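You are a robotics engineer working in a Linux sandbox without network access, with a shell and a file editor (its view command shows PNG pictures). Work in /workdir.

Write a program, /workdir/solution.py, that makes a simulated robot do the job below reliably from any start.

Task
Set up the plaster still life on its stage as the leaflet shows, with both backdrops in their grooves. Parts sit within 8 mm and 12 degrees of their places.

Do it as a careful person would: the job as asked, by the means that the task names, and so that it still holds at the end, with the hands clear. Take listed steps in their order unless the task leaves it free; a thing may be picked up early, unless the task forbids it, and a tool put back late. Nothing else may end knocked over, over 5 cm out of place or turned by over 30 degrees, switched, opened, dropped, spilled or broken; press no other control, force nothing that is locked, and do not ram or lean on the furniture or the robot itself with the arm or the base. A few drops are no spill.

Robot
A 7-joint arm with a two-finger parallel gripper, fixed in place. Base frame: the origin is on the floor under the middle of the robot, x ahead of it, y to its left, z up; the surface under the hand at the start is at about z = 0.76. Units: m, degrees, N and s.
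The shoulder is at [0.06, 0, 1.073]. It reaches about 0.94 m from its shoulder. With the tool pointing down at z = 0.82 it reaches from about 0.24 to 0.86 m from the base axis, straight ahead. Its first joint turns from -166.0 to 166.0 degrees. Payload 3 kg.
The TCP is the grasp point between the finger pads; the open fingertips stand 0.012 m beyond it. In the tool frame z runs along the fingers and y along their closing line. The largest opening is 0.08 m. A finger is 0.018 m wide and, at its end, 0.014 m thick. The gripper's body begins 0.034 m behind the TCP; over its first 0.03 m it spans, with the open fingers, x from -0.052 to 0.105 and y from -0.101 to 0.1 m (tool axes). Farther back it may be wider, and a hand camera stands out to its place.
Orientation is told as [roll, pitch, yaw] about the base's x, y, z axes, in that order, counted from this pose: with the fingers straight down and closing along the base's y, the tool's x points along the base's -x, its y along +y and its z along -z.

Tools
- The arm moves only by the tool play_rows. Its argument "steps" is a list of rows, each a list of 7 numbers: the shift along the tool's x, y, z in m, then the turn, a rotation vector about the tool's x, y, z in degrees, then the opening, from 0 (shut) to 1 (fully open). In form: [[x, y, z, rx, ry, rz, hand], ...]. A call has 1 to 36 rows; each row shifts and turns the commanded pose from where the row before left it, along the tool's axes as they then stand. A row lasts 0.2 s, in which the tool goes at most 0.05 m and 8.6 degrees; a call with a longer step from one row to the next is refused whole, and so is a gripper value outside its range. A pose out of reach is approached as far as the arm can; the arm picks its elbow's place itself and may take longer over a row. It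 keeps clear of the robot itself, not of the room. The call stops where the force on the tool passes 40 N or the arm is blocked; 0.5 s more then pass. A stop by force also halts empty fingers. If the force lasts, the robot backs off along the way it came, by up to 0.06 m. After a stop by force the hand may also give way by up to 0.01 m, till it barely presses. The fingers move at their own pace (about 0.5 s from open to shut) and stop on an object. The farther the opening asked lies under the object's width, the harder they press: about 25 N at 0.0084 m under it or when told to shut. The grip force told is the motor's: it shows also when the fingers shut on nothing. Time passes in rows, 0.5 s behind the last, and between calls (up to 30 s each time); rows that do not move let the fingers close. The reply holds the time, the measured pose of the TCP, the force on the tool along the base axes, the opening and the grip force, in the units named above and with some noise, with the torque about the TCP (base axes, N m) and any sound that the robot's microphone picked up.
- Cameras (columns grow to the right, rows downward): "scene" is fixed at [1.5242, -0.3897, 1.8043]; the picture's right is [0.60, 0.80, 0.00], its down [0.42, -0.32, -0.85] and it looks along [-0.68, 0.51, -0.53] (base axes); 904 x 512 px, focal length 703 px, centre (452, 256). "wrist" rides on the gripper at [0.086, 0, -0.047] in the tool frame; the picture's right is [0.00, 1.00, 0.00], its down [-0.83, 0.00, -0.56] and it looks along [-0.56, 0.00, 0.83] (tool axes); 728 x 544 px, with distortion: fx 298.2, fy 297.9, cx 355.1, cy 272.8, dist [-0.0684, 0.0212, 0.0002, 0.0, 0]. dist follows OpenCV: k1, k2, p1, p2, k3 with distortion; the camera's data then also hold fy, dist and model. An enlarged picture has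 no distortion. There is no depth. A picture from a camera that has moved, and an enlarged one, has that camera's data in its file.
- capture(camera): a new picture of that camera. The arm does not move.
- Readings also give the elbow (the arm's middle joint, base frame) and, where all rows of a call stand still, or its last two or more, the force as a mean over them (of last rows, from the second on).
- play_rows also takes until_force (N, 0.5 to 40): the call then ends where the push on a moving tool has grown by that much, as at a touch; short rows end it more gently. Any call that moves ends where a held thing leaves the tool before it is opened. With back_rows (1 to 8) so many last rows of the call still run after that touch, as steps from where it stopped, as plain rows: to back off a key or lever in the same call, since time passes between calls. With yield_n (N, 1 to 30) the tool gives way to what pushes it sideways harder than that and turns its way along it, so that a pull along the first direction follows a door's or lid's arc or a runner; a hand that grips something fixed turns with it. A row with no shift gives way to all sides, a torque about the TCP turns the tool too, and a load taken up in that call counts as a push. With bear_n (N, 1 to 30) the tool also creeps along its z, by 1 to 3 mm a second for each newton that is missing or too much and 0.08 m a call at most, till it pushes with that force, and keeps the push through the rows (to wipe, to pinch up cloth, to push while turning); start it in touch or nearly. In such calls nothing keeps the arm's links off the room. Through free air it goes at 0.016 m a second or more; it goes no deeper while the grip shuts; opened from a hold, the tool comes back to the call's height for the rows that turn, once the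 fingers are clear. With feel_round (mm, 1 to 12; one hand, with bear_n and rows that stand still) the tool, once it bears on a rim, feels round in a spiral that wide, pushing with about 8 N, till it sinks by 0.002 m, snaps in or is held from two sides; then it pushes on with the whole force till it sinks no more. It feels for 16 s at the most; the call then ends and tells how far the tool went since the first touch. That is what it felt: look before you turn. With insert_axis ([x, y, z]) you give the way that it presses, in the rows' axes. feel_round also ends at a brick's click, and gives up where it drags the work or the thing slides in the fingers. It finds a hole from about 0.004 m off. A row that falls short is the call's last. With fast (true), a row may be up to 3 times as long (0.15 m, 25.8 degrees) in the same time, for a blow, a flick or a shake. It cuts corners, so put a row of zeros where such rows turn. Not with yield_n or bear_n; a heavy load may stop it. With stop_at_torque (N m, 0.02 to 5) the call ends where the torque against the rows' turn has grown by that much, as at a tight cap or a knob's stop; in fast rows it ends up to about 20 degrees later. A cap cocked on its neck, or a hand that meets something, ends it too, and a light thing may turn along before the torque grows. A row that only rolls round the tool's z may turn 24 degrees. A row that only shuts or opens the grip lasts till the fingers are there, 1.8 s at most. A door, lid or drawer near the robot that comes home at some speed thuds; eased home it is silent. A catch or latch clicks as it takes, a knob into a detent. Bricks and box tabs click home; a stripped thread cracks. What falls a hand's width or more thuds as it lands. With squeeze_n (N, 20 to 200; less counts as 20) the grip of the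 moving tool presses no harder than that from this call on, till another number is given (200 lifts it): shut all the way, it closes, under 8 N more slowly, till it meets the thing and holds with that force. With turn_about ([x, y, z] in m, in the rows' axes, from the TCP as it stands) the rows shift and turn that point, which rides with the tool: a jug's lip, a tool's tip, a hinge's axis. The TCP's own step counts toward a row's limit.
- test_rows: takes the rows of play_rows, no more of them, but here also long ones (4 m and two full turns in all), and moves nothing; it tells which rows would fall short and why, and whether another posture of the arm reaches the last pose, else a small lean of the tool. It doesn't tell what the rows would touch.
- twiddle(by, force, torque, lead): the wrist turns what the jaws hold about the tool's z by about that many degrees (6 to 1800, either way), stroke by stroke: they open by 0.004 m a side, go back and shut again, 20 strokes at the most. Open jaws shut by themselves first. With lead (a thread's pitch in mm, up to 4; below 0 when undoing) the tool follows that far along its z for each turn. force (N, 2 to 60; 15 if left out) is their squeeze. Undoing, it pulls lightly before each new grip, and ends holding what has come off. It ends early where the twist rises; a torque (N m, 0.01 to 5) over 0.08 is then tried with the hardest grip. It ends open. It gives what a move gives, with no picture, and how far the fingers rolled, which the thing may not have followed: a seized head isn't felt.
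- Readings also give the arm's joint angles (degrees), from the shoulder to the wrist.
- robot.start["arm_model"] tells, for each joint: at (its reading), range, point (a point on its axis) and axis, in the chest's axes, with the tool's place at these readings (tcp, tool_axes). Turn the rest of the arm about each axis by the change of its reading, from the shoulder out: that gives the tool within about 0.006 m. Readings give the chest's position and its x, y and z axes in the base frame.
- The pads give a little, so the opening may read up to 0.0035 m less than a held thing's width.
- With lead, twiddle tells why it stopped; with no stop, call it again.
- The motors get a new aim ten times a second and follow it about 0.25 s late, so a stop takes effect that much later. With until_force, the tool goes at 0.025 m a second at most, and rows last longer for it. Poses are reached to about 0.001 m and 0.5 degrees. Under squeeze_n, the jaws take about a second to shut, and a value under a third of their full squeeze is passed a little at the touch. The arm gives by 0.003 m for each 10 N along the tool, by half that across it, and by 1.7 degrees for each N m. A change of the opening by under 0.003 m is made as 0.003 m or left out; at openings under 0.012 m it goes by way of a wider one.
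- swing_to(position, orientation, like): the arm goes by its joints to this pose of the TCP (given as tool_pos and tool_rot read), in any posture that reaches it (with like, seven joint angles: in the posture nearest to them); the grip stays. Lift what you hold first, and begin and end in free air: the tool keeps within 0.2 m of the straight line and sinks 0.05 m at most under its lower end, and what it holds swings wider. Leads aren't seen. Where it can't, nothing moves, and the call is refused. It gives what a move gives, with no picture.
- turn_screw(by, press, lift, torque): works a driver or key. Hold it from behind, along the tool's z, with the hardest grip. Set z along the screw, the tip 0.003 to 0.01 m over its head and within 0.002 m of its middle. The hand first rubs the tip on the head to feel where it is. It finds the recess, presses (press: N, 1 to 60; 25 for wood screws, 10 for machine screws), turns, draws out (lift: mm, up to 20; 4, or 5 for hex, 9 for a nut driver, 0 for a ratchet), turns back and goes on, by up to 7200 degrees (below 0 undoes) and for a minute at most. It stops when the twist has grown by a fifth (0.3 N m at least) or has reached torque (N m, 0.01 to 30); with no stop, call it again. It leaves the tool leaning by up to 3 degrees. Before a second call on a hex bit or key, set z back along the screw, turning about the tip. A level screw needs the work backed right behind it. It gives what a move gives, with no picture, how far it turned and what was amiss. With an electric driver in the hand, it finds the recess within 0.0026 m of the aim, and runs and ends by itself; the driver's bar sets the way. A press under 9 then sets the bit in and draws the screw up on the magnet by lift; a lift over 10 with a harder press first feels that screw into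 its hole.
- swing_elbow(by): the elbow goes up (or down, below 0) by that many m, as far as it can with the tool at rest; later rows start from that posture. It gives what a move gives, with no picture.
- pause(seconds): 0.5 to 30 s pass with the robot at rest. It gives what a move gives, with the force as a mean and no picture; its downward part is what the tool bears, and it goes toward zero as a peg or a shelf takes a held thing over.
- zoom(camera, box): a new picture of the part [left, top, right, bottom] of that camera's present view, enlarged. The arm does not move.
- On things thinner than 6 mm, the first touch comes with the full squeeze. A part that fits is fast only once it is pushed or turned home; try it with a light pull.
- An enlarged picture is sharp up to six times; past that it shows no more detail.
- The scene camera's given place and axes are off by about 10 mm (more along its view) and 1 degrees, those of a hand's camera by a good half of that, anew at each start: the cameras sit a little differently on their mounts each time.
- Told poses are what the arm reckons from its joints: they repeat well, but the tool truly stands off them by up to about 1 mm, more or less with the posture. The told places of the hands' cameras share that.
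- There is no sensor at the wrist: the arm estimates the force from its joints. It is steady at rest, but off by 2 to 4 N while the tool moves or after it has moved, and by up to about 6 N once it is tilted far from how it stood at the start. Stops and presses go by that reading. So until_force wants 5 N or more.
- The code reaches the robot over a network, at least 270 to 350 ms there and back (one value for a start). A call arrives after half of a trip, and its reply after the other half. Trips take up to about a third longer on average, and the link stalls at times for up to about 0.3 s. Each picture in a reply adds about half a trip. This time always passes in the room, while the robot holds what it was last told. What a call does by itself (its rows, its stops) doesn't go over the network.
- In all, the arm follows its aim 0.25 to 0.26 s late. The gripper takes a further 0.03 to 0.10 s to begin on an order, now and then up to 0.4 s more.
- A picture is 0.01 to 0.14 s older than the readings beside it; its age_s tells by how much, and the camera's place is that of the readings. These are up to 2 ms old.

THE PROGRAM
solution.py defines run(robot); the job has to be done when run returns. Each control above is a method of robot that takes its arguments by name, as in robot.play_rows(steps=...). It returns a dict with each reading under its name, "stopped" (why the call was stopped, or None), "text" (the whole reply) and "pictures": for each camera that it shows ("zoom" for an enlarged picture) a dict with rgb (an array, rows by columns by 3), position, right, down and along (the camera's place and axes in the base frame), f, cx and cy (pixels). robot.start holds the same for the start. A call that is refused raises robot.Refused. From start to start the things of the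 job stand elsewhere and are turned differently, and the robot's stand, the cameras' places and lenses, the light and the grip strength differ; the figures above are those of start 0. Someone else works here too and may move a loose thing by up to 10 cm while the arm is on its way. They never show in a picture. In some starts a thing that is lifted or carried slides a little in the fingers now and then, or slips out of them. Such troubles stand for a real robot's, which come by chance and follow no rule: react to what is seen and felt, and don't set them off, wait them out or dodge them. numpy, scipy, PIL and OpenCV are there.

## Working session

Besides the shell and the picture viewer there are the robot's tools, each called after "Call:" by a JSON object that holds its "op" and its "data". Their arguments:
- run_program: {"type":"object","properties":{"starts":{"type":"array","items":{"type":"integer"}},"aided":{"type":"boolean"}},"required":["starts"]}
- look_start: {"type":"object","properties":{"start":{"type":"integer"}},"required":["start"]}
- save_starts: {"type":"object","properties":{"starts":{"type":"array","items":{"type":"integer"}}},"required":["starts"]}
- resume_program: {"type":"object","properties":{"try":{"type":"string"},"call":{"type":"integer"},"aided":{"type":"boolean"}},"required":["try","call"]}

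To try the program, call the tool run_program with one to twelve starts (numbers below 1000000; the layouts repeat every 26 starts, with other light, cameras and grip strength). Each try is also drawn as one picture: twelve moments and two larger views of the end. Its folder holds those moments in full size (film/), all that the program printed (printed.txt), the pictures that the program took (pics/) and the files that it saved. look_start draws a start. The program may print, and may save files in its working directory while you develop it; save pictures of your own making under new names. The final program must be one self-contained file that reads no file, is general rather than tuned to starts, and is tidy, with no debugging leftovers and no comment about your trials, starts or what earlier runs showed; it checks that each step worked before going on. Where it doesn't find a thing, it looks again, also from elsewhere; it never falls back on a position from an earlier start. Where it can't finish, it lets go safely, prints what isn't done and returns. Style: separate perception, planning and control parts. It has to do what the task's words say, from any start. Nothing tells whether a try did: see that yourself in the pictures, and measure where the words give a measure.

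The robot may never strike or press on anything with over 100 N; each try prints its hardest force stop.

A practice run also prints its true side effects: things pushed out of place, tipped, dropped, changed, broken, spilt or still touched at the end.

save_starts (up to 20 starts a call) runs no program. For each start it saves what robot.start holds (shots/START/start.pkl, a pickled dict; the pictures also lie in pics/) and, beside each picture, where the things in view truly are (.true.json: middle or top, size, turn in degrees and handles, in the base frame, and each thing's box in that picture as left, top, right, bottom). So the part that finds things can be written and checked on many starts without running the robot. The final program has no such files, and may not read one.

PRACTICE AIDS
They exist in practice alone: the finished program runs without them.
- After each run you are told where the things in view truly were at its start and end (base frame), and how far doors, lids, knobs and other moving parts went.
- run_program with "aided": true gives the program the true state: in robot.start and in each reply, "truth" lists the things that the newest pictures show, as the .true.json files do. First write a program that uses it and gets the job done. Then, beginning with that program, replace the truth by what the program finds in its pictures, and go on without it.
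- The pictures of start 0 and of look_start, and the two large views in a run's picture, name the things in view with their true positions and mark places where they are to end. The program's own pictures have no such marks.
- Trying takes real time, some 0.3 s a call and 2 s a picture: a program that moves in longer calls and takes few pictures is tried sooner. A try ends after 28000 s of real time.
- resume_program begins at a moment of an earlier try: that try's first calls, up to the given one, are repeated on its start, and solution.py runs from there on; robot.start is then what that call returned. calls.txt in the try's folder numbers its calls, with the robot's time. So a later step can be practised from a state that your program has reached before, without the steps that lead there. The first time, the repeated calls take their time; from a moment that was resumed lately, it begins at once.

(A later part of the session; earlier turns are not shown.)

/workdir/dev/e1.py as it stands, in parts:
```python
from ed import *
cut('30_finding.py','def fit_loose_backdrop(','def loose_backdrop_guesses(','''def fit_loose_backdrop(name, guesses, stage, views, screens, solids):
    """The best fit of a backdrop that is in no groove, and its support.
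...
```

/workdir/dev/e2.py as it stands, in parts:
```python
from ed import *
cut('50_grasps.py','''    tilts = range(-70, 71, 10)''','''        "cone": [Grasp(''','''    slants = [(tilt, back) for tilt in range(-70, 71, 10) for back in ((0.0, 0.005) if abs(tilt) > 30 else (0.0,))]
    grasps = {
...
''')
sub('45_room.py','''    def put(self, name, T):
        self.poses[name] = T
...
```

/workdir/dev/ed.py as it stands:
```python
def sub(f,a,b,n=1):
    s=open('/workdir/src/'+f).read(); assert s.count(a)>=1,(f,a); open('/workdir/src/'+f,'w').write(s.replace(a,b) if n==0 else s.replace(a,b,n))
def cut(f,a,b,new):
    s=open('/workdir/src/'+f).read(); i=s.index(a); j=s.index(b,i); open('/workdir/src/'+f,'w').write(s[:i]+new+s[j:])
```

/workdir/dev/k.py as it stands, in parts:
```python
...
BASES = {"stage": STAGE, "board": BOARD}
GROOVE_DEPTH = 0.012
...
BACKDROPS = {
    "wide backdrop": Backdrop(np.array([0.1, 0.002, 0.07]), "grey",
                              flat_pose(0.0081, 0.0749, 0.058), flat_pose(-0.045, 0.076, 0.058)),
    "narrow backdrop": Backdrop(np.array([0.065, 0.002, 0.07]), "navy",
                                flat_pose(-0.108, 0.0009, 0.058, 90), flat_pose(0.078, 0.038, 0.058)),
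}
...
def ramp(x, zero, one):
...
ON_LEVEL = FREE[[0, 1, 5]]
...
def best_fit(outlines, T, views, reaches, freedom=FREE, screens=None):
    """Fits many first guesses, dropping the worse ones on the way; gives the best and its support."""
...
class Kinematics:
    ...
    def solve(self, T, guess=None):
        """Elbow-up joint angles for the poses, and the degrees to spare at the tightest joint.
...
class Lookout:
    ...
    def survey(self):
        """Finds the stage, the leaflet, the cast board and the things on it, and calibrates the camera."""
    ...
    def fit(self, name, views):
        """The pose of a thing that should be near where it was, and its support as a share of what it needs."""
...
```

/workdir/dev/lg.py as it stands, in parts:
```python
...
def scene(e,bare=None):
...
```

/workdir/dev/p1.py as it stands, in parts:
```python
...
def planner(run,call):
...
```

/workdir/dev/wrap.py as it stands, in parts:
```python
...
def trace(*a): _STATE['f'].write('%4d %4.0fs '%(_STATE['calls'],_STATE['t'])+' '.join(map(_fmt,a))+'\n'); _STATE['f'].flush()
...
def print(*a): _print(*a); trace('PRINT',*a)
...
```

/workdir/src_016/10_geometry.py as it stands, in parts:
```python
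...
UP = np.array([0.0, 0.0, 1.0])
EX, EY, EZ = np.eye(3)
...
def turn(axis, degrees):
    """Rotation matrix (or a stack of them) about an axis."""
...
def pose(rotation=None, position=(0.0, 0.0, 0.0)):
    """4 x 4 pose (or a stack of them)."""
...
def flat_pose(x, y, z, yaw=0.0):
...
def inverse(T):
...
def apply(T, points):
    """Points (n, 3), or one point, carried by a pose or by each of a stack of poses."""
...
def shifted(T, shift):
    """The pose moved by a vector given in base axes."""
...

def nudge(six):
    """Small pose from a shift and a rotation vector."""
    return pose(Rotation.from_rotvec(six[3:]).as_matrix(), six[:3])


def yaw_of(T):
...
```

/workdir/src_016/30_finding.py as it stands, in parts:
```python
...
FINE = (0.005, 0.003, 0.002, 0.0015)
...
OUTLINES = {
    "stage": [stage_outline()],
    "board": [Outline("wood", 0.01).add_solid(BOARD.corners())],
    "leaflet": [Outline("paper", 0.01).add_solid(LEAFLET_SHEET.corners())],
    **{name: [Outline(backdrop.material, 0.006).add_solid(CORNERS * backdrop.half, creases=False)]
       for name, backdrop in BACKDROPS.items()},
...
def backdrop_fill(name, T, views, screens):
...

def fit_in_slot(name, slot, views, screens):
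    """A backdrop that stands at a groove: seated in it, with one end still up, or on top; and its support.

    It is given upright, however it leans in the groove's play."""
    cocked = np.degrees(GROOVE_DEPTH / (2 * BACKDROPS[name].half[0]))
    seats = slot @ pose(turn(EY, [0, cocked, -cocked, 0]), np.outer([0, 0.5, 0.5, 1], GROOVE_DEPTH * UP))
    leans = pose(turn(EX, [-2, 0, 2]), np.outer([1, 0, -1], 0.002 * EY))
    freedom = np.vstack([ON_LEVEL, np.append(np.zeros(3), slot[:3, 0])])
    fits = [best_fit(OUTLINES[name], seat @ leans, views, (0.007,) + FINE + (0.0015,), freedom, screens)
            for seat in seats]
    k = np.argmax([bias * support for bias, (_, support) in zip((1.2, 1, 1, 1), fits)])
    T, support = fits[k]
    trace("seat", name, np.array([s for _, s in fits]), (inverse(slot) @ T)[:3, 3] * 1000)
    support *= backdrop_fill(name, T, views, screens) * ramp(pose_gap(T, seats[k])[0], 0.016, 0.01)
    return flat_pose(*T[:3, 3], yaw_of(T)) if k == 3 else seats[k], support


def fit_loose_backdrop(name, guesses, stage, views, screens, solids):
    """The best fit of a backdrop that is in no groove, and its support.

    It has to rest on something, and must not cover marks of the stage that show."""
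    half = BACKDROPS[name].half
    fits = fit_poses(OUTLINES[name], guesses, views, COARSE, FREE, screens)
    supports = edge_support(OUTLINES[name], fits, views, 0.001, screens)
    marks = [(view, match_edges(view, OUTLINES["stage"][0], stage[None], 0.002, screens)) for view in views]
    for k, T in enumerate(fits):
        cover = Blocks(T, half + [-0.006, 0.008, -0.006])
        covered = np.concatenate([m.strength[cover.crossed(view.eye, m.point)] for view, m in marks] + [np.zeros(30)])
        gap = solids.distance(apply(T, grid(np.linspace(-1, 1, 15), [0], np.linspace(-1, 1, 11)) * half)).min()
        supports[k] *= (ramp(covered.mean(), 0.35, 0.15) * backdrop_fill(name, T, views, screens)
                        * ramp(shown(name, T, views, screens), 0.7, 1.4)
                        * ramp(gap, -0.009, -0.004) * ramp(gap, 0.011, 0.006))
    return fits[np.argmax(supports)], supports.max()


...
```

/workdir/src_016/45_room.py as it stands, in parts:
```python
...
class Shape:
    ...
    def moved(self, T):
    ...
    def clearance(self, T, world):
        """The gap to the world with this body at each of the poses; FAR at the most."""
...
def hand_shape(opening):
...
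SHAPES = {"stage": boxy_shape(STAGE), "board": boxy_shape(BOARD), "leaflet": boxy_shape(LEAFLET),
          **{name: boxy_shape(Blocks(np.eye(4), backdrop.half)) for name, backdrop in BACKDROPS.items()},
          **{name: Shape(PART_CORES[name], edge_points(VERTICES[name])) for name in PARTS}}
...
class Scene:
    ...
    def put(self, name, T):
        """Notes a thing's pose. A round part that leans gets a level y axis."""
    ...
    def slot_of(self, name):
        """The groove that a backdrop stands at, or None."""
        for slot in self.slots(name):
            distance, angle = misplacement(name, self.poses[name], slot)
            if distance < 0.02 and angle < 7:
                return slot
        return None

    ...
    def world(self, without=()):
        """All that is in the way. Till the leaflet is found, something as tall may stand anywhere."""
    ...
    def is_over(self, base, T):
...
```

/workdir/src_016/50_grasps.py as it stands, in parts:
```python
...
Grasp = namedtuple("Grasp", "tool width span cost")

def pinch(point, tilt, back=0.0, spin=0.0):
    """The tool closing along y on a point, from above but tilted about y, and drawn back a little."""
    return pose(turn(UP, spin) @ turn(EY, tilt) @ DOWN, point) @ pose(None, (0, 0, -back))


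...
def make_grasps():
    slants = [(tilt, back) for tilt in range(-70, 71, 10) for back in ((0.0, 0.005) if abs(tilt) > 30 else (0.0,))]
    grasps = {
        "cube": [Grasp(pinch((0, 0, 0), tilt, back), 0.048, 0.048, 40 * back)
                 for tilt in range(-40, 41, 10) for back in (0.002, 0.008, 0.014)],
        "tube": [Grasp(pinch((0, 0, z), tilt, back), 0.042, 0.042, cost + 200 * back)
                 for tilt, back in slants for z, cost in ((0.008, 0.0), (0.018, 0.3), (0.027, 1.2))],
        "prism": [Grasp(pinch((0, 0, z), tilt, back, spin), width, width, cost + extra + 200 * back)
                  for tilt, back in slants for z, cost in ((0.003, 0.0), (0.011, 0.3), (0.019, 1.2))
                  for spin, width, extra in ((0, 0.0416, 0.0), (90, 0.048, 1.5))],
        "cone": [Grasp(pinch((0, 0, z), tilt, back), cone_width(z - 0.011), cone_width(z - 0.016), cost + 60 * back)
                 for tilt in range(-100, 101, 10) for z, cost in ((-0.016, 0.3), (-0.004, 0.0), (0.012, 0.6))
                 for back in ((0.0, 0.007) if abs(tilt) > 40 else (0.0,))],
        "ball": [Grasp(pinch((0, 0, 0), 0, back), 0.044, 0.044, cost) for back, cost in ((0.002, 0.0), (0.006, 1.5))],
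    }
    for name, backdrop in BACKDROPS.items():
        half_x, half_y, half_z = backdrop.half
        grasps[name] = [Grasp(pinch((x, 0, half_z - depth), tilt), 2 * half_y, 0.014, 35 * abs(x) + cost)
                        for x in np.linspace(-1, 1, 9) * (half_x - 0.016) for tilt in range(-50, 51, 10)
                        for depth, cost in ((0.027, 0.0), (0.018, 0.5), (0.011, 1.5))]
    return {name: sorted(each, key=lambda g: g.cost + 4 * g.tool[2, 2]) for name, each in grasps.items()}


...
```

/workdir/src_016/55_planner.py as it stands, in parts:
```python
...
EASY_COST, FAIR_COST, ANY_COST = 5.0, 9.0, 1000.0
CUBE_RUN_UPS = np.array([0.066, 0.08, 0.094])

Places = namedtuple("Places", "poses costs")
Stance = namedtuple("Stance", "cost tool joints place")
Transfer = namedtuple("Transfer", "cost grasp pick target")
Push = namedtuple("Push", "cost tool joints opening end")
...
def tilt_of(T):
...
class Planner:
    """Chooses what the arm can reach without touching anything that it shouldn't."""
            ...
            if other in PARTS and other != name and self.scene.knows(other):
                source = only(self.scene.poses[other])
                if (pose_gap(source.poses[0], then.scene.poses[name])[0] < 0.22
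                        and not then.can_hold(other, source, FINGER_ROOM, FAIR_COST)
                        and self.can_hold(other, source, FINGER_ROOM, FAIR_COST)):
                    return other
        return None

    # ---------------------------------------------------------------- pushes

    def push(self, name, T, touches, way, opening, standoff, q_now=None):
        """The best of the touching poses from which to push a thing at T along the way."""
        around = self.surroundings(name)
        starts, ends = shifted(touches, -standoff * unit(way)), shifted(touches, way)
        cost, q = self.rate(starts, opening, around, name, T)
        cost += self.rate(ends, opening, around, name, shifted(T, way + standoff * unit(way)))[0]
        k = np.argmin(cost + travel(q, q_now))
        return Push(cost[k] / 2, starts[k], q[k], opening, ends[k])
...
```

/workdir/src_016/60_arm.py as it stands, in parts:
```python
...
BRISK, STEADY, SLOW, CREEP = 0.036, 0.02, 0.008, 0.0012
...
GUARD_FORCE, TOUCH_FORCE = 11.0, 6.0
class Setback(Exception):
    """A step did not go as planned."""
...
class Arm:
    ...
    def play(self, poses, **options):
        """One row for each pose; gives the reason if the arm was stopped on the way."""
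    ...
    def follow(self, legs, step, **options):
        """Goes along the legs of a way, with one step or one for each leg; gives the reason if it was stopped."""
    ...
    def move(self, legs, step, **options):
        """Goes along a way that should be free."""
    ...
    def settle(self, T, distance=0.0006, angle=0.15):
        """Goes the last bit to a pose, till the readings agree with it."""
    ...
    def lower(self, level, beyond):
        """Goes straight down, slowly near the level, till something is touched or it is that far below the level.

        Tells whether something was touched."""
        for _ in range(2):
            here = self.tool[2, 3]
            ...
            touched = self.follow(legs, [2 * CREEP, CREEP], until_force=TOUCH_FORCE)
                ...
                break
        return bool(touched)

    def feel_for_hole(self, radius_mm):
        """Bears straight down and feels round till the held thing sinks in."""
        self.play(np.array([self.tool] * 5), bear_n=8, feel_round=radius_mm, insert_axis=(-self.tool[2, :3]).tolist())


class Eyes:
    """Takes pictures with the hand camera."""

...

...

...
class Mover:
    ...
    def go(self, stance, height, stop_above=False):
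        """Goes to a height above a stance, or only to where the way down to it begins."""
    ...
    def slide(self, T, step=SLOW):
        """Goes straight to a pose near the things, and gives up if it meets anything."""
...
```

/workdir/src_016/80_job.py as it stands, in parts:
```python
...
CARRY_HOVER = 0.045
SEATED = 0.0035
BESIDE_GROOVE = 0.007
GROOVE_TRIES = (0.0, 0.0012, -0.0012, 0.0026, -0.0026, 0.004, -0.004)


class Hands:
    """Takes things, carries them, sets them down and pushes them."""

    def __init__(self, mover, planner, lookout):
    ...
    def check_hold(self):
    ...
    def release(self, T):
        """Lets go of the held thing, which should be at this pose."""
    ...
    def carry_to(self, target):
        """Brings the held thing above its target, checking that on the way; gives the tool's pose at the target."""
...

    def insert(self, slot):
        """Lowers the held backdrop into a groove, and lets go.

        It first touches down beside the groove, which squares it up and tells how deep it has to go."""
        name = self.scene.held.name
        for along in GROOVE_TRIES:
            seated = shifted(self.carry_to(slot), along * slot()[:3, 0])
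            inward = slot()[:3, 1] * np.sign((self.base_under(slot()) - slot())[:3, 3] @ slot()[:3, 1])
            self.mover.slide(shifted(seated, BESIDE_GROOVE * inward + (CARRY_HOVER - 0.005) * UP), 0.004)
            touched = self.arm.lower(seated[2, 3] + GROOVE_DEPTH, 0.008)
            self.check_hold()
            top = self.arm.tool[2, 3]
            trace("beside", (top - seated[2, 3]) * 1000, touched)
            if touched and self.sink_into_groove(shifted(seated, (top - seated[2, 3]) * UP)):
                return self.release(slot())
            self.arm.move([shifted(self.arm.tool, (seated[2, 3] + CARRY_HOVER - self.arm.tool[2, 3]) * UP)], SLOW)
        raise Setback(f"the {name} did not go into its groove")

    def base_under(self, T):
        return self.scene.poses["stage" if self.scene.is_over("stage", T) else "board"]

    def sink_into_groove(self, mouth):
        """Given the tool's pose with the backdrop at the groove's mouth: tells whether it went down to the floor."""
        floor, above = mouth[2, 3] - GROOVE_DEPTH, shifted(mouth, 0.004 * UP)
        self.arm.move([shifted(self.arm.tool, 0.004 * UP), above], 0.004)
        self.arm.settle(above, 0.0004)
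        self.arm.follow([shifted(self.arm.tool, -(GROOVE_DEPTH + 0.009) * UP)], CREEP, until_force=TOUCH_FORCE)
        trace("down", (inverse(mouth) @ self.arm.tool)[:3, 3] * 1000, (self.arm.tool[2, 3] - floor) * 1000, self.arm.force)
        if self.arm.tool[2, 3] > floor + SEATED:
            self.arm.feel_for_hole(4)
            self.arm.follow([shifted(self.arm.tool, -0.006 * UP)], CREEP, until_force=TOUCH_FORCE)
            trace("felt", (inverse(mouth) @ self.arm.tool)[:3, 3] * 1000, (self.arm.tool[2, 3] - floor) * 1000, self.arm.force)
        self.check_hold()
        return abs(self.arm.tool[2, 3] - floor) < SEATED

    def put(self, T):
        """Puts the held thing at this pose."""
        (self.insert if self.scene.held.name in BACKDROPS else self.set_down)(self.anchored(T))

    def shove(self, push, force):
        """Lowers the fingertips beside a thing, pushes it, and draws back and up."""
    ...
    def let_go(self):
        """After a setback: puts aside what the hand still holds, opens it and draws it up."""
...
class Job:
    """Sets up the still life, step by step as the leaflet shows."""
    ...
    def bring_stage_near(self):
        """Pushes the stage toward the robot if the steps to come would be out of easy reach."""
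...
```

```bash
cd /workdir/dev; cat > e3.py <<'EOF'
from ed import *
cut('80_job.py','SEATED = 0.0035','class Hands:','''BESIDE_GROOVE = 0.007

# How far a corner is pressed on, and drawn to either side, to find a groove that it has missed.
SWEEPS = ((0.0015, 0.004), (0.0025, 0.0065))


''')
cut('80_job.py','    def insert(self, slot):','    def put(self, T):','''    def insert(self, slot):
        """Sets the held backdrop into a groove, and lets go.

        One corner goes in first and is slid to the groove's end; then the other one is swung down."""
        name = self.scene.held.name
        for attempt in (1, 2, 3):
            seated = self.carry_to(slot)
            along, tipped = self.planner.lead_in(slot(), seated, self.arm.joints)
            short = shifted(tipped, -attempt * RUN_UP * along)
            top = self.touch_beside(slot(), short)
            if top is not None and self.dip(shifted(short, top * UP), slot()[:3, 1]):
                over = OVERRUN * along + (top - BITE) * UP
                self.arm.move([shifted(tipped, over), shifted(seated, over)], 0.003)
                floor = shifted(seated, OVERRUN / 2 * along + (top - GROOVE_DEPTH) * UP)
                self.arm.follow([floor, shifted(floor, -0.003 * UP)], CREEP, until_force=TOUCH_FORCE)
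                trace("down", (inverse(slot()) @ self.arm.tool - inverse(slot()) @ floor)[:3, 3] * 1000, self.arm.force)
                self.check_hold()
                return self.release(slot())
            self.arm.move([shifted(self.arm.tool, (seated[2, 3] + CARRY_HOVER - self.arm.tool[2, 3]) * UP)], SLOW)
        raise Setback(f"the {name} did not go into its groove")

    def touch_beside(self, slot, tool):
        """Touches down next to a groove; gives how far above the pose the tool then is, or None."""
        base = self.scene.poses["stage" if self.scene.is_over("stage", slot) else "board"]
        inward = slot[:3, 1] * np.sign((base - slot)[:3, 3] @ slot[:3, 1])
        self.mover.slide(shifted(tool, BESIDE_GROOVE * inward + (CARRY_HOVER - 0.005) * UP), 0.004)
        touched = self.arm.lower(tool[2, 3] + GROOVE_DEPTH, 0.015)
        self.check_hold()
        trace("beside", (self.arm.tool - tool)[2, 3] * 1000, touched)
        return (self.arm.tool - tool)[2, 3] if touched else None

    def dip(self, mouth, across):
        """Given the tool's pose with a corner at a groove's mouth: tells whether that could be lowered into it."""
        above, inside = shifted(mouth, 0.003 * UP), shifted(mouth, -BITE * UP)
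        self.arm.move([shifted(self.arm.tool, 0.003 * UP), above], 0.004)
        self.arm.settle(above, 0.0004)
        for sweep in (*SWEEPS, None):
            self.arm.follow([inside], CREEP, until_force=TOUCH_FORCE)
            trace("dip", (self.arm.tool - mouth)[:3, 3] @ across * 1000, (self.arm.tool - mouth)[2, 3] * 1000, self.arm.force)
            self.check_hold()
            if self.arm.tool[2, 3] < inside[2, 3] + 0.0012:
                return True
            if sweep:
                press, width = sweep
                self.arm.follow([shifted(mouth, side * width * across - press * UP) for side in (0, 1, -1, 0)], CREEP)
        return False

''')
cut('60_arm.py','    def feel_for_hole(','class Eyes:','\n')
s=open('/workdir/src/60_arm.py').read().replace('return bool(touched)\n\n\n\nclass','return bool(touched)\n\n\nclass'); open('/workdir/src/60_arm.py','w').write(s)
sub('55_planner.py','''CUBE_RUN_UPS = np.array([0.066, 0.08, 0.094])
''','''CUBE_RUN_UPS = np.array([0.066, 0.08, 0.094])

# A backdrop is tipped so far, dipped so deep into its groove, and slid from short of its end to past it.
TIP_ANGLE, BITE, RUN_UP, OVERRUN = 5.0, 0.006, 0.006, 0.0035
''')
sub('55_planner.py','''    # ---------------------------------------------------------------- pushes
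''','''    def lead_in(self, slot, tool, q):
        """For the held backdrop, seated with the tool at this pose: the best end to lead with, as a direction
        along the groove, and the tool's pose with the backdrop tipped up on that end's corner."""
        name, held, grasp = self.scene.held
        body, things = hand_shape(grasp.span) + SHAPES[name].moved(held), self.scene.world(BASES)
        half_width, _, half_height = BACKDROPS[name].half
        choices = []
        for along in (slot[:3, 0], -slot[:3, 0]):
            corner = slot[:3, 3] + half_width * along - half_height * UP
            tipped = turned_about(tool, corner, turn(np.cross(UP, along), TIP_ANGLE))
            ends = shifted(tipped, np.outer([-RUN_UP, OVERRUN], along) + 0.02 * UP)
            gap, spare = body.clearance(ends, things).min(), self.kinematics.solve(ends, q)[1].min()
            choices.append((ramp(gap, 0.012, -0.01) + ramp(spare, 25, -25) + tilt_of(tipped) / 200, along, tipped))
        return min(choices, key=lambda choice: choice[0])[1:]

    # ---------------------------------------------------------------- pushes
''')
sub('10_geometry.py','''def nudge(six):''','''def turned_about(T, point, rotation):
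    """The pose turned about a point by a rotation given in base axes."""
    return pose(rotation, point - rotation @ point) @ T


def nudge(six):''')
cut('30_finding.py','def fit_in_slot(','def fit_loose_backdrop(','''def fit_in_slot(name, slot, views, screens):
    """A backdrop that stands at a groove: seated in it, with either end still up, or on top; and its support.

    It is given upright, however it leans in the groove's play."""
    cocked = np.degrees(GROOVE_DEPTH / (2 * BACKDROPS[name].half[0]))
    leans = pose(turn(EX, [-2, 0, 2]), np.outer([1, 0, -1], 0.002 * EY))
    freedom = np.vstack([ON_LEVEL, np.append(np.zeros(3), slot[:3, 0])])
    fits = []
    for tip, rise, starts in ((0, 0, [0]), (cocked, 0.5, [-0.003, -0.012]), (-cocked, 0.5, [0.003, 0.012]), (0, 1, [0])):
        seat = slot @ pose(turn(EY, tip), rise * GROOVE_DEPTH * UP)
        guesses = shifted(seat, np.outer(starts, slot[:3, 0]))[:, None] @ leans
        T, support = best_fit(OUTLINES[name], guesses, views, (0.007,) + FINE + (0.0015,), freedom, screens)
        along, across, _ = apply(inverse(slot), T[:3, 3])
        support *= ramp(abs(across), 0.012, 0.008) * ramp(abs(along) / (0.02 if rise else 0.004), 1.6, 1)
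        if rise == 1:
            fits.append((support, flat_pose(*T[:3, 3], yaw_of(T)), T, support))
        elif rise:
            fits.append((support, shifted(seat, along * slot[:3, 0]), T, support))
        else:
            fits.append((1.2 * support, seat, T, support))
    _, upright, T, support = max(fits, key=lambda fit: fit[0])
    trace("seat", name, np.array([f[3] for f in fits]), (inverse(slot) @ T)[:3, 3] * 1000)
    return upright, support * backdrop_fill(name, T, views, screens)


''')
sub('45_room.py','distance < 0.02 and angle < 7','distance < 0.03 and angle < 7')
EOF
python e3.py; sh mk.sh
cat > wrap_ins.py <<'EOF'

def _drill(self):
    self.lookout.survey(); self.bring_stage_near()
    errs=iter([(0,0),(0,0),(2.5,0),(-2.5,0),(0,1.5),(0,-1.5),(2,2.5),(-2,-2.5),(0,0),(0,0)])
    real=self.hands.insert
    def insert(slot):
        e=np.append(next(errs),0)/1000; trace('INJECT',e*1000)
        real(lambda: shifted(slot(),self.scene.poses['stage'][:3,:3]@(e if 'wide' in name else e[[1,0,2]])) if self.scene.is_over('stage',slot()) else shifted(slot(),self.scene.poses['board'][:3,:3]@e))
        self.scene.put(name,slot())
    self.hands.insert=insert
    for name,way in [(n,w) for w in (Planner.way_to_stage,Planner.way_aside)*2+(Planner.way_to_stage,) for n in BACKDROPS]:
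        try: self.move(name,way)
        except Setback as s: print('Setback',s); self.hands.let_go()
Job.run=_drill
EOF
cat wrap.py wrap_ins.py > w.py; sh x.sh w.py; sed -n '/def lower/,/^class Eyes/p' ../src/60_arm.py
```

```text
    def lower(self, level, beyond):
        """Goes straight down, slowly near the level, till something is touched or it is that far below the level.

        Tells whether something was touched."""
        for _ in range(2):
            here = self.tool[2, 3]
            legs = [shifted(self.tool, (min(z, here) - here) * UP) for z in (level + 0.008, level - beyond)]
            touched = self.follow(legs, [2 * CREEP, CREEP], until_force=TOUCH_FORCE)
            if not touched or self.tool[2, 3] < level + 0.004:
                break
        return bool(touched)


class Eyes:
```

Call:
{"op": "run_program", "data": {"starts": [13,9], "aided": true}}

```text
start 13: the program ran to its end; ended at 1004 s after 369 calls; force stops 0; side effects: none; picture: runs/018_start13/film.png
truly, at the start (base frame, m): still-life stage middle [0.554, 0.593, 0.769], turned -7.0 degrees; wide backdrop middle [0.175, 0.677, 0.834], turned 1.0 degrees; narrow backdrop middle [0.299, 0.64, 0.834], turned 1.0 degrees; plaster cube middle [0.307, 0.57, 0.8], turned 169.0 degrees; plaster tube middle [0.117, 0.635, 0.81], turned -169.0 degrees; plaster cone middle [0.099, 0.568, 0.816], turned -30.0 degrees; plaster ball middle [0.378, 0.538, 0.798], turned -176.0 degrees; plaster prism middle [0.338, 0.693, 0.802], turned 148.0 degrees
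truly, at the end (base frame, m): still-life stage middle [0.554, 0.595, 0.769], turned -8.0 degrees; wide backdrop middle [0.18, 0.734, 0.815], turned 0.0 degrees; narrow backdrop middle [0.446, 0.61, 0.836], turned 82.0 degrees; plaster cube middle [0.307, 0.569, 0.8], turned 169.0 degrees; plaster tube middle [0.116, 0.634, 0.81], turned -169.0 degrees; plaster cone middle [0.098, 0.567, 0.816], turned -30.0 degrees; plaster ball middle [0.377, 0.537, 0.798], turned -176.0 degrees; plaster prism middle [0.338, 0.693, 0.802], turned 148.0 degrees
truly, parts that move: sharpener crank turns from 0 (shut) to 360 (open) degrees: 0 at the start, 0 to 0 on the way, 0 at the end; eraser case lid turns from 0 (shut) to 120 (open) degrees: -0 at the start, -0 to -0 on the way, -0 at the end; plain ear cup turns from 0 (shut) to 95 (open) degrees: 0 at the start, 0 to 0 on the way, 0 at the end; keyed ear cup turns from 0 (shut) to 95 (open) degrees: 0 at the start, 0 to 0 on the way, 0 at the end; headphones power key slides from 0 (shut) to 1 (open) mm: -0 at the start, -0 to -0 on the way, -0 at the end
Setback the wide backdrop did not go into its groove
Setback: the wide backdrop did not go into its groove.
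Setback there is no way to move the wide backdrop
Not done: wide backdrop, cube, tube, cone, ball, prism.

start 9: the program crashed; ended at 1004 s after 390 calls; force stops 0; side effects: sl side is still touched; picture: runs/018_start9/film.png
truly, at the start (base frame, m): still-life stage middle [0.702, 0.054, 0.769], turned -29.0 degrees; wide backdrop middle [0.525, 0.387, 0.834], turned -48.0 degrees; narrow backdrop middle [0.579, 0.27, 0.834], turned -48.0 degrees; plaster cube middle [0.486, 0.346, 0.8], turned 33.0 degrees; plaster tube middle [0.37, 0.495, 0.78], turned 42.0 degrees; plaster cone middle [0.315, 0.318, 0.805], turned 138.0 degrees; plaster ball middle [0.408, 0.264, 0.798], turned 175.0 degrees; plaster prism middle [0.497, 0.245, 0.802], turned -48.0 degrees; cast board middle [0.499, 0.303, 0.768], turned -48.0 degrees
truly, at the end (base frame, m): still-life stage middle [0.706, 0.055, 0.769], turned -31.0 degrees; wide backdrop middle [0.751, 0.114, 0.836], turned -31.0 degrees; narrow backdrop middle [0.573, 0.264, 0.879], turned 131.0 degrees; plaster cube middle [0.483, 0.342, 0.8], turned 32.0 degrees; plaster tube middle [0.37, 0.495, 0.78], turned 42.0 degrees; plaster cone middle [0.312, 0.317, 0.805], turned 139.0 degrees; plaster ball middle [0.404, 0.263, 0.798], turned 173.0 degrees; plaster prism middle [0.492, 0.241, 0.802], turned -49.0 degrees; cast board middle [0.495, 0.299, 0.768], turned -49.0 degrees; still-life leaflet middle [0.713, 0.404, 0.893], turned -45.0 degrees; eraser case lid middle [0.967, 0.302, 0.787], turned to -0.0 degrees (shut 0.0, open 120.0); eraser case middle [0.969, 0.304, 0.773], turned -45.0 degrees; sharpener crank middle [0.469, 0.663, 0.811], turned to 0.0 degrees (shut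 0.0, open 360.0)
truly, parts that move: sharpener crank turns from 0 (shut) to 360 (open) degrees: 0 at the start, 0 to 0 on the way, 0 at the end; eraser case lid turns from 0 (shut) to 120 (open) degrees: -0 at the start, -0 to -0 on the way, -0 at the end; plain ear cup turns from 0 (shut) to 95 (open) degrees: 0 at the start, 0 to 0 on the way, 0 at the end; keyed ear cup turns from 0 (shut) to 95 (open) degrees: 0 at the start, 0 to 0 on the way, 0 at the end
Setback the narrow backdrop did not go into its groove
Traceback (most recent call last):
  File "solution.py", line 2493, in run
    try: _run(_Proxy(robot))
         ~~~~^^^^^^^^^^^^^^^
  File "solution.py", line 2459, in run
    job.run()
    ~~~~~~~^^
  File "solution.py", line 2508, in _drill
    try: self.move(name,way)
         ~~~~~~~~~^^^^^^^^^^
  File "solution.py", line 2398, in move
    self.hands.put(target())
    ~~~~~~~~~~~~~~^^^^^^^^^^
  File "solution.py", line 2271, in put
    (self.insert if self.scene.held.name in BACKDROPS else self.set_down)(self.anchored(T))
    ~~~~~~~~~~~~~~~~~~~~~~~~~~~~~~~~~~~~~~~~~~~~~~~~~~~~~~~~~~~~~~~~~~~~~^^^^^^^^^^^^^^^^^^
  File "solution.py", line 2503, in insert
    e=np.append(next(errs),0)/1000; trace('INJECT',e*1000)
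                ~~~~^^^^^^
StopIteration
```

```bash
cd /workdir/runs; for s in 13 9; do echo == $s; grep -E "INJECT|plan|beside|dip|s down|seat|placed|PRINT|STOP|follow (stage|board) 2" 018_start$s/trace.txt | sed 's/ backdrop//' | cut -c1-110; done
```

```text
== 13
  23   68s seat wide [0.67,0.459,0.47,0.452] [-0.148,0.637,0.]
  23   68s seat narrow [0.677,0.427,0.441,0.407] [-0.493,0.737,0.]
  27   88s seat wide [0.623,0.364,0.327,0.42] [0.072,0.47,0.]
  27   88s plan wide True 3.78 [63.,0.,52.] 20 96.8 0
  36  111s INJECT [0.,0.,0.]
  42  130s beside 11.7 True
  46  137s dip -0.372 -6 [0.1,-1.1,0.2]
  48  144s down [-0.311,0.327,0.787] [1.7,-1.4,5.7]
  55  159s follow stage 2 2.28 [0.15,-0.497,0.] 0.242
  55  159s seat wide [0.648,0.288,0.347,0.404] [-0.6,-3.3,0.]
  55  159s placed wide (1.92e-16,1.71e-06)
  59  168s seat narrow [0.663,0.,0.381,0.4] [-0.627,-0.066,0.]
  59  168s plan narrow True 0 [0.,0.,43.] 0 95.6 0
  68  187s INJECT [0.,0.,0.]
  74  207s beside 11.2 True
  77  212s dip -0.443 -5.9 [0.8,-1.4,1.6]
  79  219s down [0.2,-0.1,1.9] [0.3,-0.6,1.8]
  86  236s seat narrow [0.689,0.263,0.247,0.381] [0.7,4.7,0.]
  86  236s placed narrow (2.22e-16,3.82e-06)
  90  248s follow stage 2 2.01 [-0.521,-0.296,0.] 0.218
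  90  248s seat wide [0.641,0.318,0.307,0.338] [-0.9,-3.4,0.]
  90  248s plan wide False 3.73 [-63.,0.,52.] 20 58.1 0
 100  277s INJECT [2.5,0.,0.]
 107  305s beside -2.23 True
 111  312s dip -0.0284 -5.2 [0.9,2.3,2.2]
 113  318s down [-4.,1.1,13.9] [0.3,1.2,4.1]
 120  336s seat wide [0.492,0.31,0.288,0.393] [-2.,3.6,0.]
 120  336s placed wide (1.24e-16,0)
 124  347s follow stage 2 1.76 [-0.277,0.529,0.] 0.0387
 124  347s seat narrow [0.703,0.278,0.235,0.372] [0.8,4.2,0.]
 124  347s plan narrow False 0.301 [0.,0.,43.] 10 94.2 0
 133  371s INJECT [-2.5,0.,0.]
 139  389s beside 11.6 True
 143  396s dip 0.0933 -6.2 [0.9,0.7,1.3]
 145  403s down [-0.2,0.8,2.] [1.6,1.7,3.5]
 152  417s seat narrow [0.671,0.385,0.379,0.39] [-1.8,4.,0.]
 152  417s placed narrow (1.57e-16,0)
 156  433s follow board 2 1.71 [0.07,-0.042,0.] 0.066
 156  433s seat wide [0.636,0.291,0.331,0.401] [-0.7,4.5,0.]
 156  433s plan wide True 3.77 [63.,0.,52.] 20 97 0
 165  460s INJECT [0.,1.5,0.]
 171  478s beside 11.9 True
 175  486s dip -0.521 -5.8 [0.2,-1.3,1.6]
 177  492s down [0.138,-0.423,0.455] [0.7,-2.3,5.7]
 184  508s follow stage 2 2.32 [0.498,-0.298,0.] 0.192
 184  508s seat wide [0.66,0.322,0.397,0.35] [-0.612,0.332,0.]
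 184  508s placed wide (1.57e-16,4.52e-06)
 188  517s seat narrow [0.617,0.317,0.031,0.382] [-1.5,4.4,0.]
 188  517s plan narrow True 0 [0.,0.,43.] 0 95.9 0
 197  536s INJECT [0.,-1.5,0.]
 203  555s beside 11.1 True
 207  562s dip 0.196 -5.4 [2.5,-2.2,1.6]
 209  569s down [0.2,-0.1,2.5] [1.5,-1.1,1.8]
 216  586s seat narrow [0.68,0.264,0.244,0.369] [0.039,1.105,0.]
 216  586s placed narrow (2.99e-16,4.98e-06)
 220  598s follow stage 2 2.16 [-0.739,-0.844,0.] 0.114
 220  598s seat wide [0.566,0.301,0.326,0.316] [-0.969,0.474,0.]
 220  598s plan wide False 3.77 [-63.,0.,52.] 20 57.8 0
 228  625s INJECT [2.,2.5,0.]
 235  652s beside -1.66 False
 240  667s beside -1.46 True
 244  674s dip 0.829 -0.1 [0.8,-1.2,1.9]
 246  680s dip -0.0671 -0.5 [1.4,-0.3,2.6]
 248  689s dip 0.0423 -1.1 [0.9,-0.8,1.1]
 253  704s beside -1.86 False
 254  706s PRINT Setback the wide did not go into its groove
 255  708s INJECT [-2.,-2.5,0.]
 259  720s beside -2.06 True
 263  727s dip 0.144 0.4 [1.1,-0.9,2.9]
 265  734s dip 0.144 0 [1.7,1.6,2.]
 267  742s dip 0.438 -4 [1.5,2.7,4.3]
 272  756s beside -1.26 False
 277  771s beside -1.46 True
 281  778s dip 0.612 0.1 [1.,-0.1,2.2]
 283  785s dip -0.685 -0.4 [1.2,-1.2,2.9]
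 285  793s dip -0.288 -0.7 [0.2,-1.3,2.4]
 286  795s PRINT Setback: the wide did not go into its groove.
 295  818s follow stage 2 1.88 [0.191,1.086,0.] 0.19
 295  818s seat narrow [0.666,0.263,0.245,0.359] [0.764,0.701,0.]
 295  818s plan narrow False 0.858 [-24.5,0.,43.] 0 91.3 0
 304  838s INJECT [0.,0.,0.]
 310  857s beside 11.4 True
 314  863s dip 0.0799 0.2 [-0.2,-0.1,2.3]
 316  870s dip 0.375 -6 [-0.2,0.8,1.4]
 318  876s down [0.759,0.393,0.86] [0.,1.4,1.7]
 325  890s seat narrow [0.644,0.342,0.335,0.369] [1.408,1.037,0.]
 325  890s placed narrow (3.51e-16,6.61e-06)
 331  905s seat wide [0.108,0.11,0.111,0.189] [4.4,6.8,12.]
 331  905s seat narrow [0.655,0.431,0.466,0.455] [0.718,1.359,0.]
 331  905s seat wide [0.108,0.11,0.111,0.189] [4.4,6.8,12.]
 335  920s PRINT Setback there is no way to move the wide
 339  931s seat narrow [0.659,0.339,0.33,0.363] [-0.1,1.6,0.]
 339  931s plan narrow True 0 [0.,0.,43.] 0 95.9 0
 348  950s INJECT [0.,0.,0.]
 354  969s beside 12 True
 358  975s dip -0.421 0.2 [0.7,-1.,2.4]
 360  982s dip 0.112 -5.7 [-1.6,-0.7,1.2]
 362  988s down [-0.306,0.406,0.872] [0.3,-0.1,2.7]
 369 1004s follow stage 2 1.81 [-0.449,0.215,0.] 0.662
 369 1004s seat narrow [0.695,0.276,0.254,0.389] [0.241,1.328,0.]
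 369 1004s placed narrow (2.72e-16,5.92e-06)
 369 1004s PRINT Not done: wide, cube, tube, cone, ball, prism.
== 9
  23   68s seat wide [0.643,0.537,0.555,0.499] [0.491,0.286,0.]
  23   68s seat narrow [0.726,0.524,0.544,0.528] [0.176,0.23,0.]
  27   86s follow board 2 2.02 [0.127,0.628,0.] 0.0315
  27   86s seat wide [0.575,0.41,0.328,0.419] [0.822,-0.02,0.]
  27   86s plan wide True 0.067 [0.,0.,43.] 0 116 0
  36  106s INJECT [0.,0.,0.]
  42  127s beside 10.6 True
  46  134s dip -0.0424 -6.4 [-2.5,-1.3,-2.]
  48  140s down [1.,-0.,1.6] [-2.8,-1.3,-1.6]
  55  158s follow stage 2 1.89 [2.7,-0.6,0.] 0.376
  55  158s seat wide [0.54,0.327,0.33,0.398] [0.4,2.6,0.]
  55  158s placed wide (1.14e-16,0)
  59  169s seat narrow [0.69,0.293,0.298,0.448] [0.263,-0.878,0.]
  59  169s plan narrow True 0 [0.,0.,43.] 0 120 0
  68  189s INJECT [0.,0.,0.]
  74  209s beside 11.4 True
  78  215s dip 0.0389 0.3 [-1.2,0.9,-2.8]
  80  222s dip 0.274 -6 [1.9,-1.,-2.2]
  82  228s down [-0.027,-0.311,0.767] [-0.1,-1.1,-2.5]
  89  244s seat narrow [0.653,0.221,0.255,0.41] [1.9,2.3,0.]
  89  244s placed narrow (1.57e-16,0)
  93  254s follow stage 2 1.59 [0.998,0.454,0.] 0.491
  93  254s seat wide [0.471,0.297,0.266,0.389] [-0.2,2.3,0.]
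  93  254s plan wide False 0 [0.,0.,43.] 0 91.7 0
 102  274s INJECT [2.5,0.,0.]
 108  292s beside 11.2 True
 112  298s dip -0.558 -0.2 [-1.1,0.7,0.3]
 114  305s dip 0.356 -4.1 [0.4,-0.8,-0.2]
 116  313s dip -0.000894 -5 [-1.3,0.,1.]
 118  318s down [4.9,1.3,13.2] [-1.3,-2.3,-0.8]
 125  336s follow board 2 2.06 [0.008,1.218,0.] 0.226
 125  336s seat wide [0.328,0.276,0.566,0.401] [7.6,-0.4,6.]
 125  336s placed wide (0.00969,3.44)
 129  349s follow stage 2 1.87 [-0.633,0.604,0.] 0.048
 129  349s seat narrow [0.623,0.304,0.33,0.435] [-0.1,3.8,0.]
 129  349s plan narrow False 0.489 [-12.2,0.,43.] 0 127 0
 138  369s INJECT [-2.5,0.,0.]
 144  387s beside 11.5 True
 148  394s dip 0.479 -0.4 [-1.4,0.,0.]
 150  400s dip -0.0421 -0.1 [-1.,-1.5,-2.5]
 152  408s dip 0.115 -5.7 [-0.7,1.3,-2.4]
 154  415s down [0.906,-0.104,0.881] [0.6,1.7,-0.6]
 161  429s follow stage 2 2.04 [2.2,-1.,0.] 0.104
 161  429s seat narrow [0.707,0.311,0.348,0.362] [-0.439,-0.385,0.]
 161  429s placed narrow (1.24e-16,0)
 165  442s seat wide [0.,0.25,0.623,0.351] [7.7,-1.1,6.]
 165  442s plan wide True 0.00739 [0.,0.,43.] 3.44 116 0
 174  462s INJECT [0.,1.5,0.]
 180  480s beside 10.4 True
 184  487s dip -0.283 -5.3 [-1.3,-0.1,-3.2]
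 186  493s down [1.2,-0.1,1.5] [-1.9,-2.,0.]
 193  509s follow stage 2 2.09 [0.266,0.072,0.] 0.582
 193  509s seat wide [0.572,0.328,0.369,0.407] [0.052,0.23,0.]
 193  509s placed wide (1.14e-16,5.4e-06)
 197  520s seat narrow [0.711,0.297,0.284,0.42] [-0.5,1.5,0.]
 197  520s plan narrow True 0 [0.,0.,43.] 0 121 0
 206  540s INJECT [0.,-1.5,0.]
 212  558s beside 11.9 True
 216  564s dip -0.405 -0.6 [-0.9,-1.1,-1.8]
 218  571s dip -0.643 -5.9 [-0.6,-0.5,-2.2]
 220  578s down [0.449,0.22,0.289] [1.6,-2.,-2.1]
 227  592s follow stage 2 1.62 [2.1,-0.2,0.] 0.22
 227  592s seat narrow [0.663,0.428,0.339,0.449] [-0.061,0.704,0.]
 227  592s placed narrow (3.14e-16,6.39e-06)
 231  603s follow stage 2 2.12 [-1.7,0.6,0.] 0.0433
 231  603s seat wide [0.658,0.47,0.477,0.523] [0.085,-0.626,0.]
 231  603s plan wide False 0 [0.,0.,43.] 0 91.3 0
 240  623s INJECT [2.,2.5,0.]
 246  640s beside 12.2 True
 250  647s dip 0.426 -6.4 [0.8,-0.7,-3.]
 252  653s down [-0.1,-0.8,1.6] [-1.9,1.7,-1.2]
 259  672s seat wide [0.572,0.314,0.303,0.413] [1.8,-0.3,0.]
 259  672s placed wide (1.67e-16,3.82e-06)
 263  684s follow stage 2 1.7 [-0.602,0.882,0.] 0.146
 263  684s seat narrow [0.632,0.254,0.295,0.444] [-0.477,0.117,0.]
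 263  684s plan narrow False 0.301 [0.,0.,43.] 10 129 0
 272  705s INJECT [-2.,-2.5,0.]
 278  722s beside 11.5 True
 282  728s dip 0.894 -0.1 [-0.6,-0.3,-1.1]
 284  735s dip -0.568 -0.6 [-0.7,-2.4,-1.3]
 286  743s dip -0.149 -1.9 [0.7,-0.8,-2.2]
 291  756s beside 9.33 True
 295  762s dip -0.141 -0.3 [1.,-0.5,-2.4]
 297  769s dip 0.433 -1.6 [-1.2,-1.3,-2.5]
 299  777s dip -0.322 -2.2 [-1.9,-1.1,-1.3]
 304  790s beside 6.63 True
 308  797s dip 0.638 0.1 [-1.6,-0.5,-2.4]
 310  803s dip 0.0358 0.1 [-1.2,-0.9,-1.4]
 312  811s dip -0.449 -0.1 [-1.6,1.1,-1.3]
 313  814s PRINT Setback the narrow did not go into its groove
 314  816s INJECT [0.,0.,0.]
 318  827s beside 6.73 True
 322  834s dip 0.552 -0.2 [0.2,0.,-1.6]
 324  840s dip -0.0777 -0.4 [-1.6,-1.3,0.3]
 326  848s dip 0.542 -0.7 [-1.4,1.1,-1.2]
 331  861s beside 6.83 True
 335  868s dip 0.555 -0.7 [0.,-1.1,-2.1]
 337  874s dip -0.961 -0.6 [-1.4,-1.3,0.3]
 339  882s dip 0.601 -5.9 [0.1,1.1,-2.5]
 341  888s down [-0.4,0.7,5.4] [0.1,-1.2,-2.5]
 349  905s seat wide [0.618,0.107,0.439,0.42] [2.,0.1,0.]
 349  905s plan wide True 0 [0.,0.,43.] 0 116 0
 358  926s INJECT [0.,0.,0.]
 364  944s beside 9.9 True
 368  951s dip 0.389 -6.1 [-1.3,0.1,-1.3]
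 370  957s down [0.9,0.5,2.] [-1.2,-0.4,-3.3]
 377  972s follow stage 2 2.12 [0.813,-0.503,0.] 0.695
 377  972s seat wide [0.569,0.327,0.361,0.413] [0.581,-0.108,0.]
 377  972s placed wide (3.33e-16,5.26e-06)
 381  984s seat narrow [0.723,0.3,0.259,0.448] [-2.5,4.5,0.]
 381  984s plan narrow True 0 [0.,0.,43.] 0 121 0
    e=np.append(next(errs),0)/1000; trace('INJECT',e*1000)
```

```bash
cd /workdir/dev; cat > e4.py <<'EOF'
from ed import *
sub('50_grasps.py','''        grasps[name] = [Grasp(pinch((x, 0, half_z - depth), tilt), 2 * half_y, 0.014, 35 * abs(x) + cost)
                        for x in np.linspace(-1, 1, 9) * (half_x - 0.016) for tilt in range(-50, 51, 10)''','''        grasps[name] = [Grasp(pinch((x, 0, half_z - depth), tilt), 2 * half_y, 0.014,
                              45 * abs(half_x - abs(x) - BEST_LEVER) + cost)
                        for x in np.linspace(-1, 1, 9) * (half_x - 0.016) for tilt in range(-50, 51, 10)''')
sub('50_grasps.py','''def pinch(''','''# Held this far from its end, a backdrop does not turn in the fingers when that end touches down.
BEST_LEVER = 0.042


def pinch(''')
s=open('/workdir/src/50_grasps.py').read().replace('cost")\n\n\n# Held','cost")\n\n# Held'); open('/workdir/src/50_grasps.py','w').write(s)
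sub('55_planner.py','''            choices.append((ramp(gap, 0.012, -0.01) + ramp(spare, 25, -25) + tilt_of(tipped) / 200, along, tipped))''','''            lever = (corner - tool[:3, 3]) @ along
            choices.append((4 * ramp(gap, 0.008, -0.008) + ramp(spare, 20, -20) + lever / 0.05, along, tipped))''')
sub('55_planner.py','= 5.0, 0.006, 0.006, 0.0035','= 6.0, 0.006, 0.006, 0.0035')
sub('80_job.py','''        for attempt in (1, 2, 3):
            seated = self.carry_to(slot)''','''        for attempt, aside in enumerate(GROOVE_TRIES):
            seated = shifted(self.carry_to(slot), aside * slot()[:3, 1])''')
sub('80_job.py','-attempt * RUN_UP * along','-(1 + attempt / 4) * RUN_UP * along')
sub('80_job.py','BESIDE_GROOVE = 0.007\n','BESIDE_GROOVE = 0.008\nGROOVE_TRIES = (0.0, 0.002, -0.002, 0.004, -0.004)\n')
sub('80_job.py','inside[2, 3] + 0.0012','inside[2, 3] + 0.002')
EOF
python e4.py; sed -i 's/errs=iter(.*/errs=iter([(0,0),(0,0),(2.5,1),(-2.5,-1),(0,1.5),(0,-1.5),(2,2.5),(-2,-2.5)]+[(0,0)]*9)/' wrap_ins.py; cat wrap.py wrap_ins.py > w.py; sh x.sh w.py
```

```text
(no output)
```

Call:
{"op": "run_program", "data": {"starts": [13,9,18], "aided": true}}

```text
start 13: the program ran to its end; ended at 965 s after 355 calls; force stops 0; side effects: none; picture: runs/019_start13/film.png
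truly, at the start (base frame, m): still-life stage middle [0.554, 0.593, 0.769], turned -7.0 degrees; wide backdrop middle [0.175, 0.677, 0.834], turned 1.0 degrees; narrow backdrop middle [0.299, 0.64, 0.834], turned 1.0 degrees; plaster cube middle [0.307, 0.57, 0.8], turned 169.0 degrees; plaster tube middle [0.117, 0.635, 0.81], turned -169.0 degrees; plaster cone middle [0.099, 0.568, 0.816], turned -30.0 degrees; plaster ball middle [0.378, 0.538, 0.798], turned -176.0 degrees; plaster prism middle [0.338, 0.693, 0.802], turned 148.0 degrees
truly, at the end (base frame, m): still-life stage middle [0.554, 0.591, 0.769], turned -6.0 degrees; wide backdrop middle [0.57, 0.665, 0.836], turned -6.0 degrees; narrow backdrop middle [0.449, 0.602, 0.836], turned 84.0 degrees; plaster cube middle [0.215, 0.557, 0.8], turned 179.0 degrees; plaster tube middle [0.117, 0.634, 0.81], turned -170.0 degrees; plaster cone middle [0.099, 0.567, 0.816], turned -30.0 degrees; plaster ball middle [0.377, 0.535, 0.798], turned -177.0 degrees; plaster prism middle [0.339, 0.69, 0.802], turned 148.0 degrees
truly, parts that move: sharpener crank turns from 0 (shut) to 360 (open) degrees: 0 at the start, 0 to 0 on the way, 0 at the end; eraser case lid turns from 0 (shut) to 120 (open) degrees: -0 at the start, -0 to -0 on the way, -0 at the end; plain ear cup turns from 0 (shut) to 95 (open) degrees: 0 at the start, 0 to 0 on the way, 0 at the end; keyed ear cup turns from 0 (shut) to 95 (open) degrees: 0 at the start, 0 to 0 on the way, 0 at the end
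Not done: cube, tube, cone, ball, prism.

start 9: the program ran to its end; ended at 961 s after 371 calls; force stops 0; side effects: none; picture: runs/019_start9/film.png
truly, at the start (base frame, m): still-life stage middle [0.702, 0.054, 0.769], turned -29.0 degrees; wide backdrop middle [0.525, 0.387, 0.834], turned -48.0 degrees; narrow backdrop middle [0.579, 0.27, 0.834], turned -48.0 degrees; plaster cube middle [0.486, 0.346, 0.8], turned 33.0 degrees; plaster tube middle [0.37, 0.495, 0.78], turned 42.0 degrees; plaster cone middle [0.315, 0.318, 0.805], turned 138.0 degrees; plaster ball middle [0.408, 0.264, 0.798], turned 175.0 degrees; plaster prism middle [0.497, 0.245, 0.802], turned -48.0 degrees; cast board middle [0.499, 0.303, 0.768], turned -48.0 degrees
truly, at the end (base frame, m): still-life stage middle [0.696, 0.052, 0.769], turned -27.0 degrees; wide backdrop middle [0.738, 0.114, 0.836], turned -28.0 degrees; narrow backdrop middle [0.601, 0.102, 0.836], turned 62.0 degrees; plaster cube middle [0.482, 0.34, 0.8], turned 31.0 degrees; plaster tube middle [0.37, 0.495, 0.78], turned 42.0 degrees; plaster cone middle [0.312, 0.317, 0.805], turned 139.0 degrees; plaster ball middle [0.403, 0.262, 0.798], turned 173.0 degrees; plaster prism middle [0.491, 0.24, 0.802], turned -49.0 degrees; cast board middle [0.493, 0.297, 0.768], turned -50.0 degrees; still-life leaflet middle [0.713, 0.404, 0.893], turned -45.0 degrees
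truly, parts that move: sharpener crank turns from 0 (shut) to 360 (open) degrees: 0 at the start, 0 to 0 on the way, 0 at the end; eraser case lid turns from 0 (shut) to 120 (open) degrees: -0 at the start, -0 to -0 on the way, -0 at the end; plain ear cup turns from 0 (shut) to 95 (open) degrees: 0 at the start, 0 to 0 on the way, 0 at the end; keyed ear cup turns from 0 (shut) to 95 (open) degrees: 0 at the start, 0 to 0 on the way, 0 at the end
Not done: cube, tube, cone, ball, prism.

start 18: the program ran to its end; ended at 1061 s after 382 calls; force stops 0; side effects: none; picture: runs/019_start18/film.png
truly, at the start (base frame, m): still-life stage middle [0.48, 0.685, 0.769], turned -167.0 degrees; wide backdrop middle [0.082, 0.764, 0.834], turned 6.0 degrees; narrow backdrop middle [0.208, 0.739, 0.834], turned 6.0 degrees; plaster cube middle [0.141, 0.638, 0.8], turned 105.0 degrees; plaster tube middle [0.035, 0.687, 0.81], turned -1.0 degrees; plaster cone middle [0.021, 0.597, 0.816], turned -84.0 degrees; plaster ball middle [0.29, 0.681, 0.798], turned -173.0 degrees; plaster prism middle [0.101, 0.707, 0.802], turned 24.0 degrees; cast board middle [0.134, 0.693, 0.768], turned 6.0 degrees
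truly, at the end (base frame, m): still-life stage middle [0.461, 0.651, 0.769], turned -170.0 degrees; wide backdrop middle [0.467, 0.577, 0.836], turned 10.0 degrees; narrow backdrop middle [0.571, 0.672, 0.836], turned 100.0 degrees; plaster cube middle [0.141, 0.636, 0.8], turned 104.0 degrees; plaster tube middle [0.036, 0.686, 0.81], turned -2.0 degrees; plaster cone middle [0.02, 0.596, 0.816], turned -85.0 degrees; plaster ball middle [0.29, 0.678, 0.798], turned -173.0 degrees; plaster prism middle [0.101, 0.705, 0.802], turned 23.0 degrees; still-life leaflet middle [0.218, 0.94, 0.893], turned 0.0 degrees; cast board middle [0.135, 0.69, 0.768], turned 5.0 degrees; eraser case lid middle [0.47, 1.047, 0.787], turned to -0.0 degrees (shut 0.0, open 120.0); eraser case middle [0.47, 1.05, 0.773], turned 0.0 degrees
truly, parts that move: sharpener crank turns from 0 (shut) to 360 (open) degrees: 0 at the start, 0 to 0 on the way, 0 at the end; eraser case lid turns from 0 (shut) to 120 (open) degrees: -0 at the start, -0 to -0 on the way, -0 at the end; plain ear cup turns from 0 (shut) to 95 (open) degrees: 0 at the start, 0 to 0 on the way, 0 at the end; keyed ear cup turns from 0 (shut) to 95 (open) degrees: 0 at the start, 0 to 0 on the way, 0 at the end
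Not done: cube, tube, cone, ball, prism.
```

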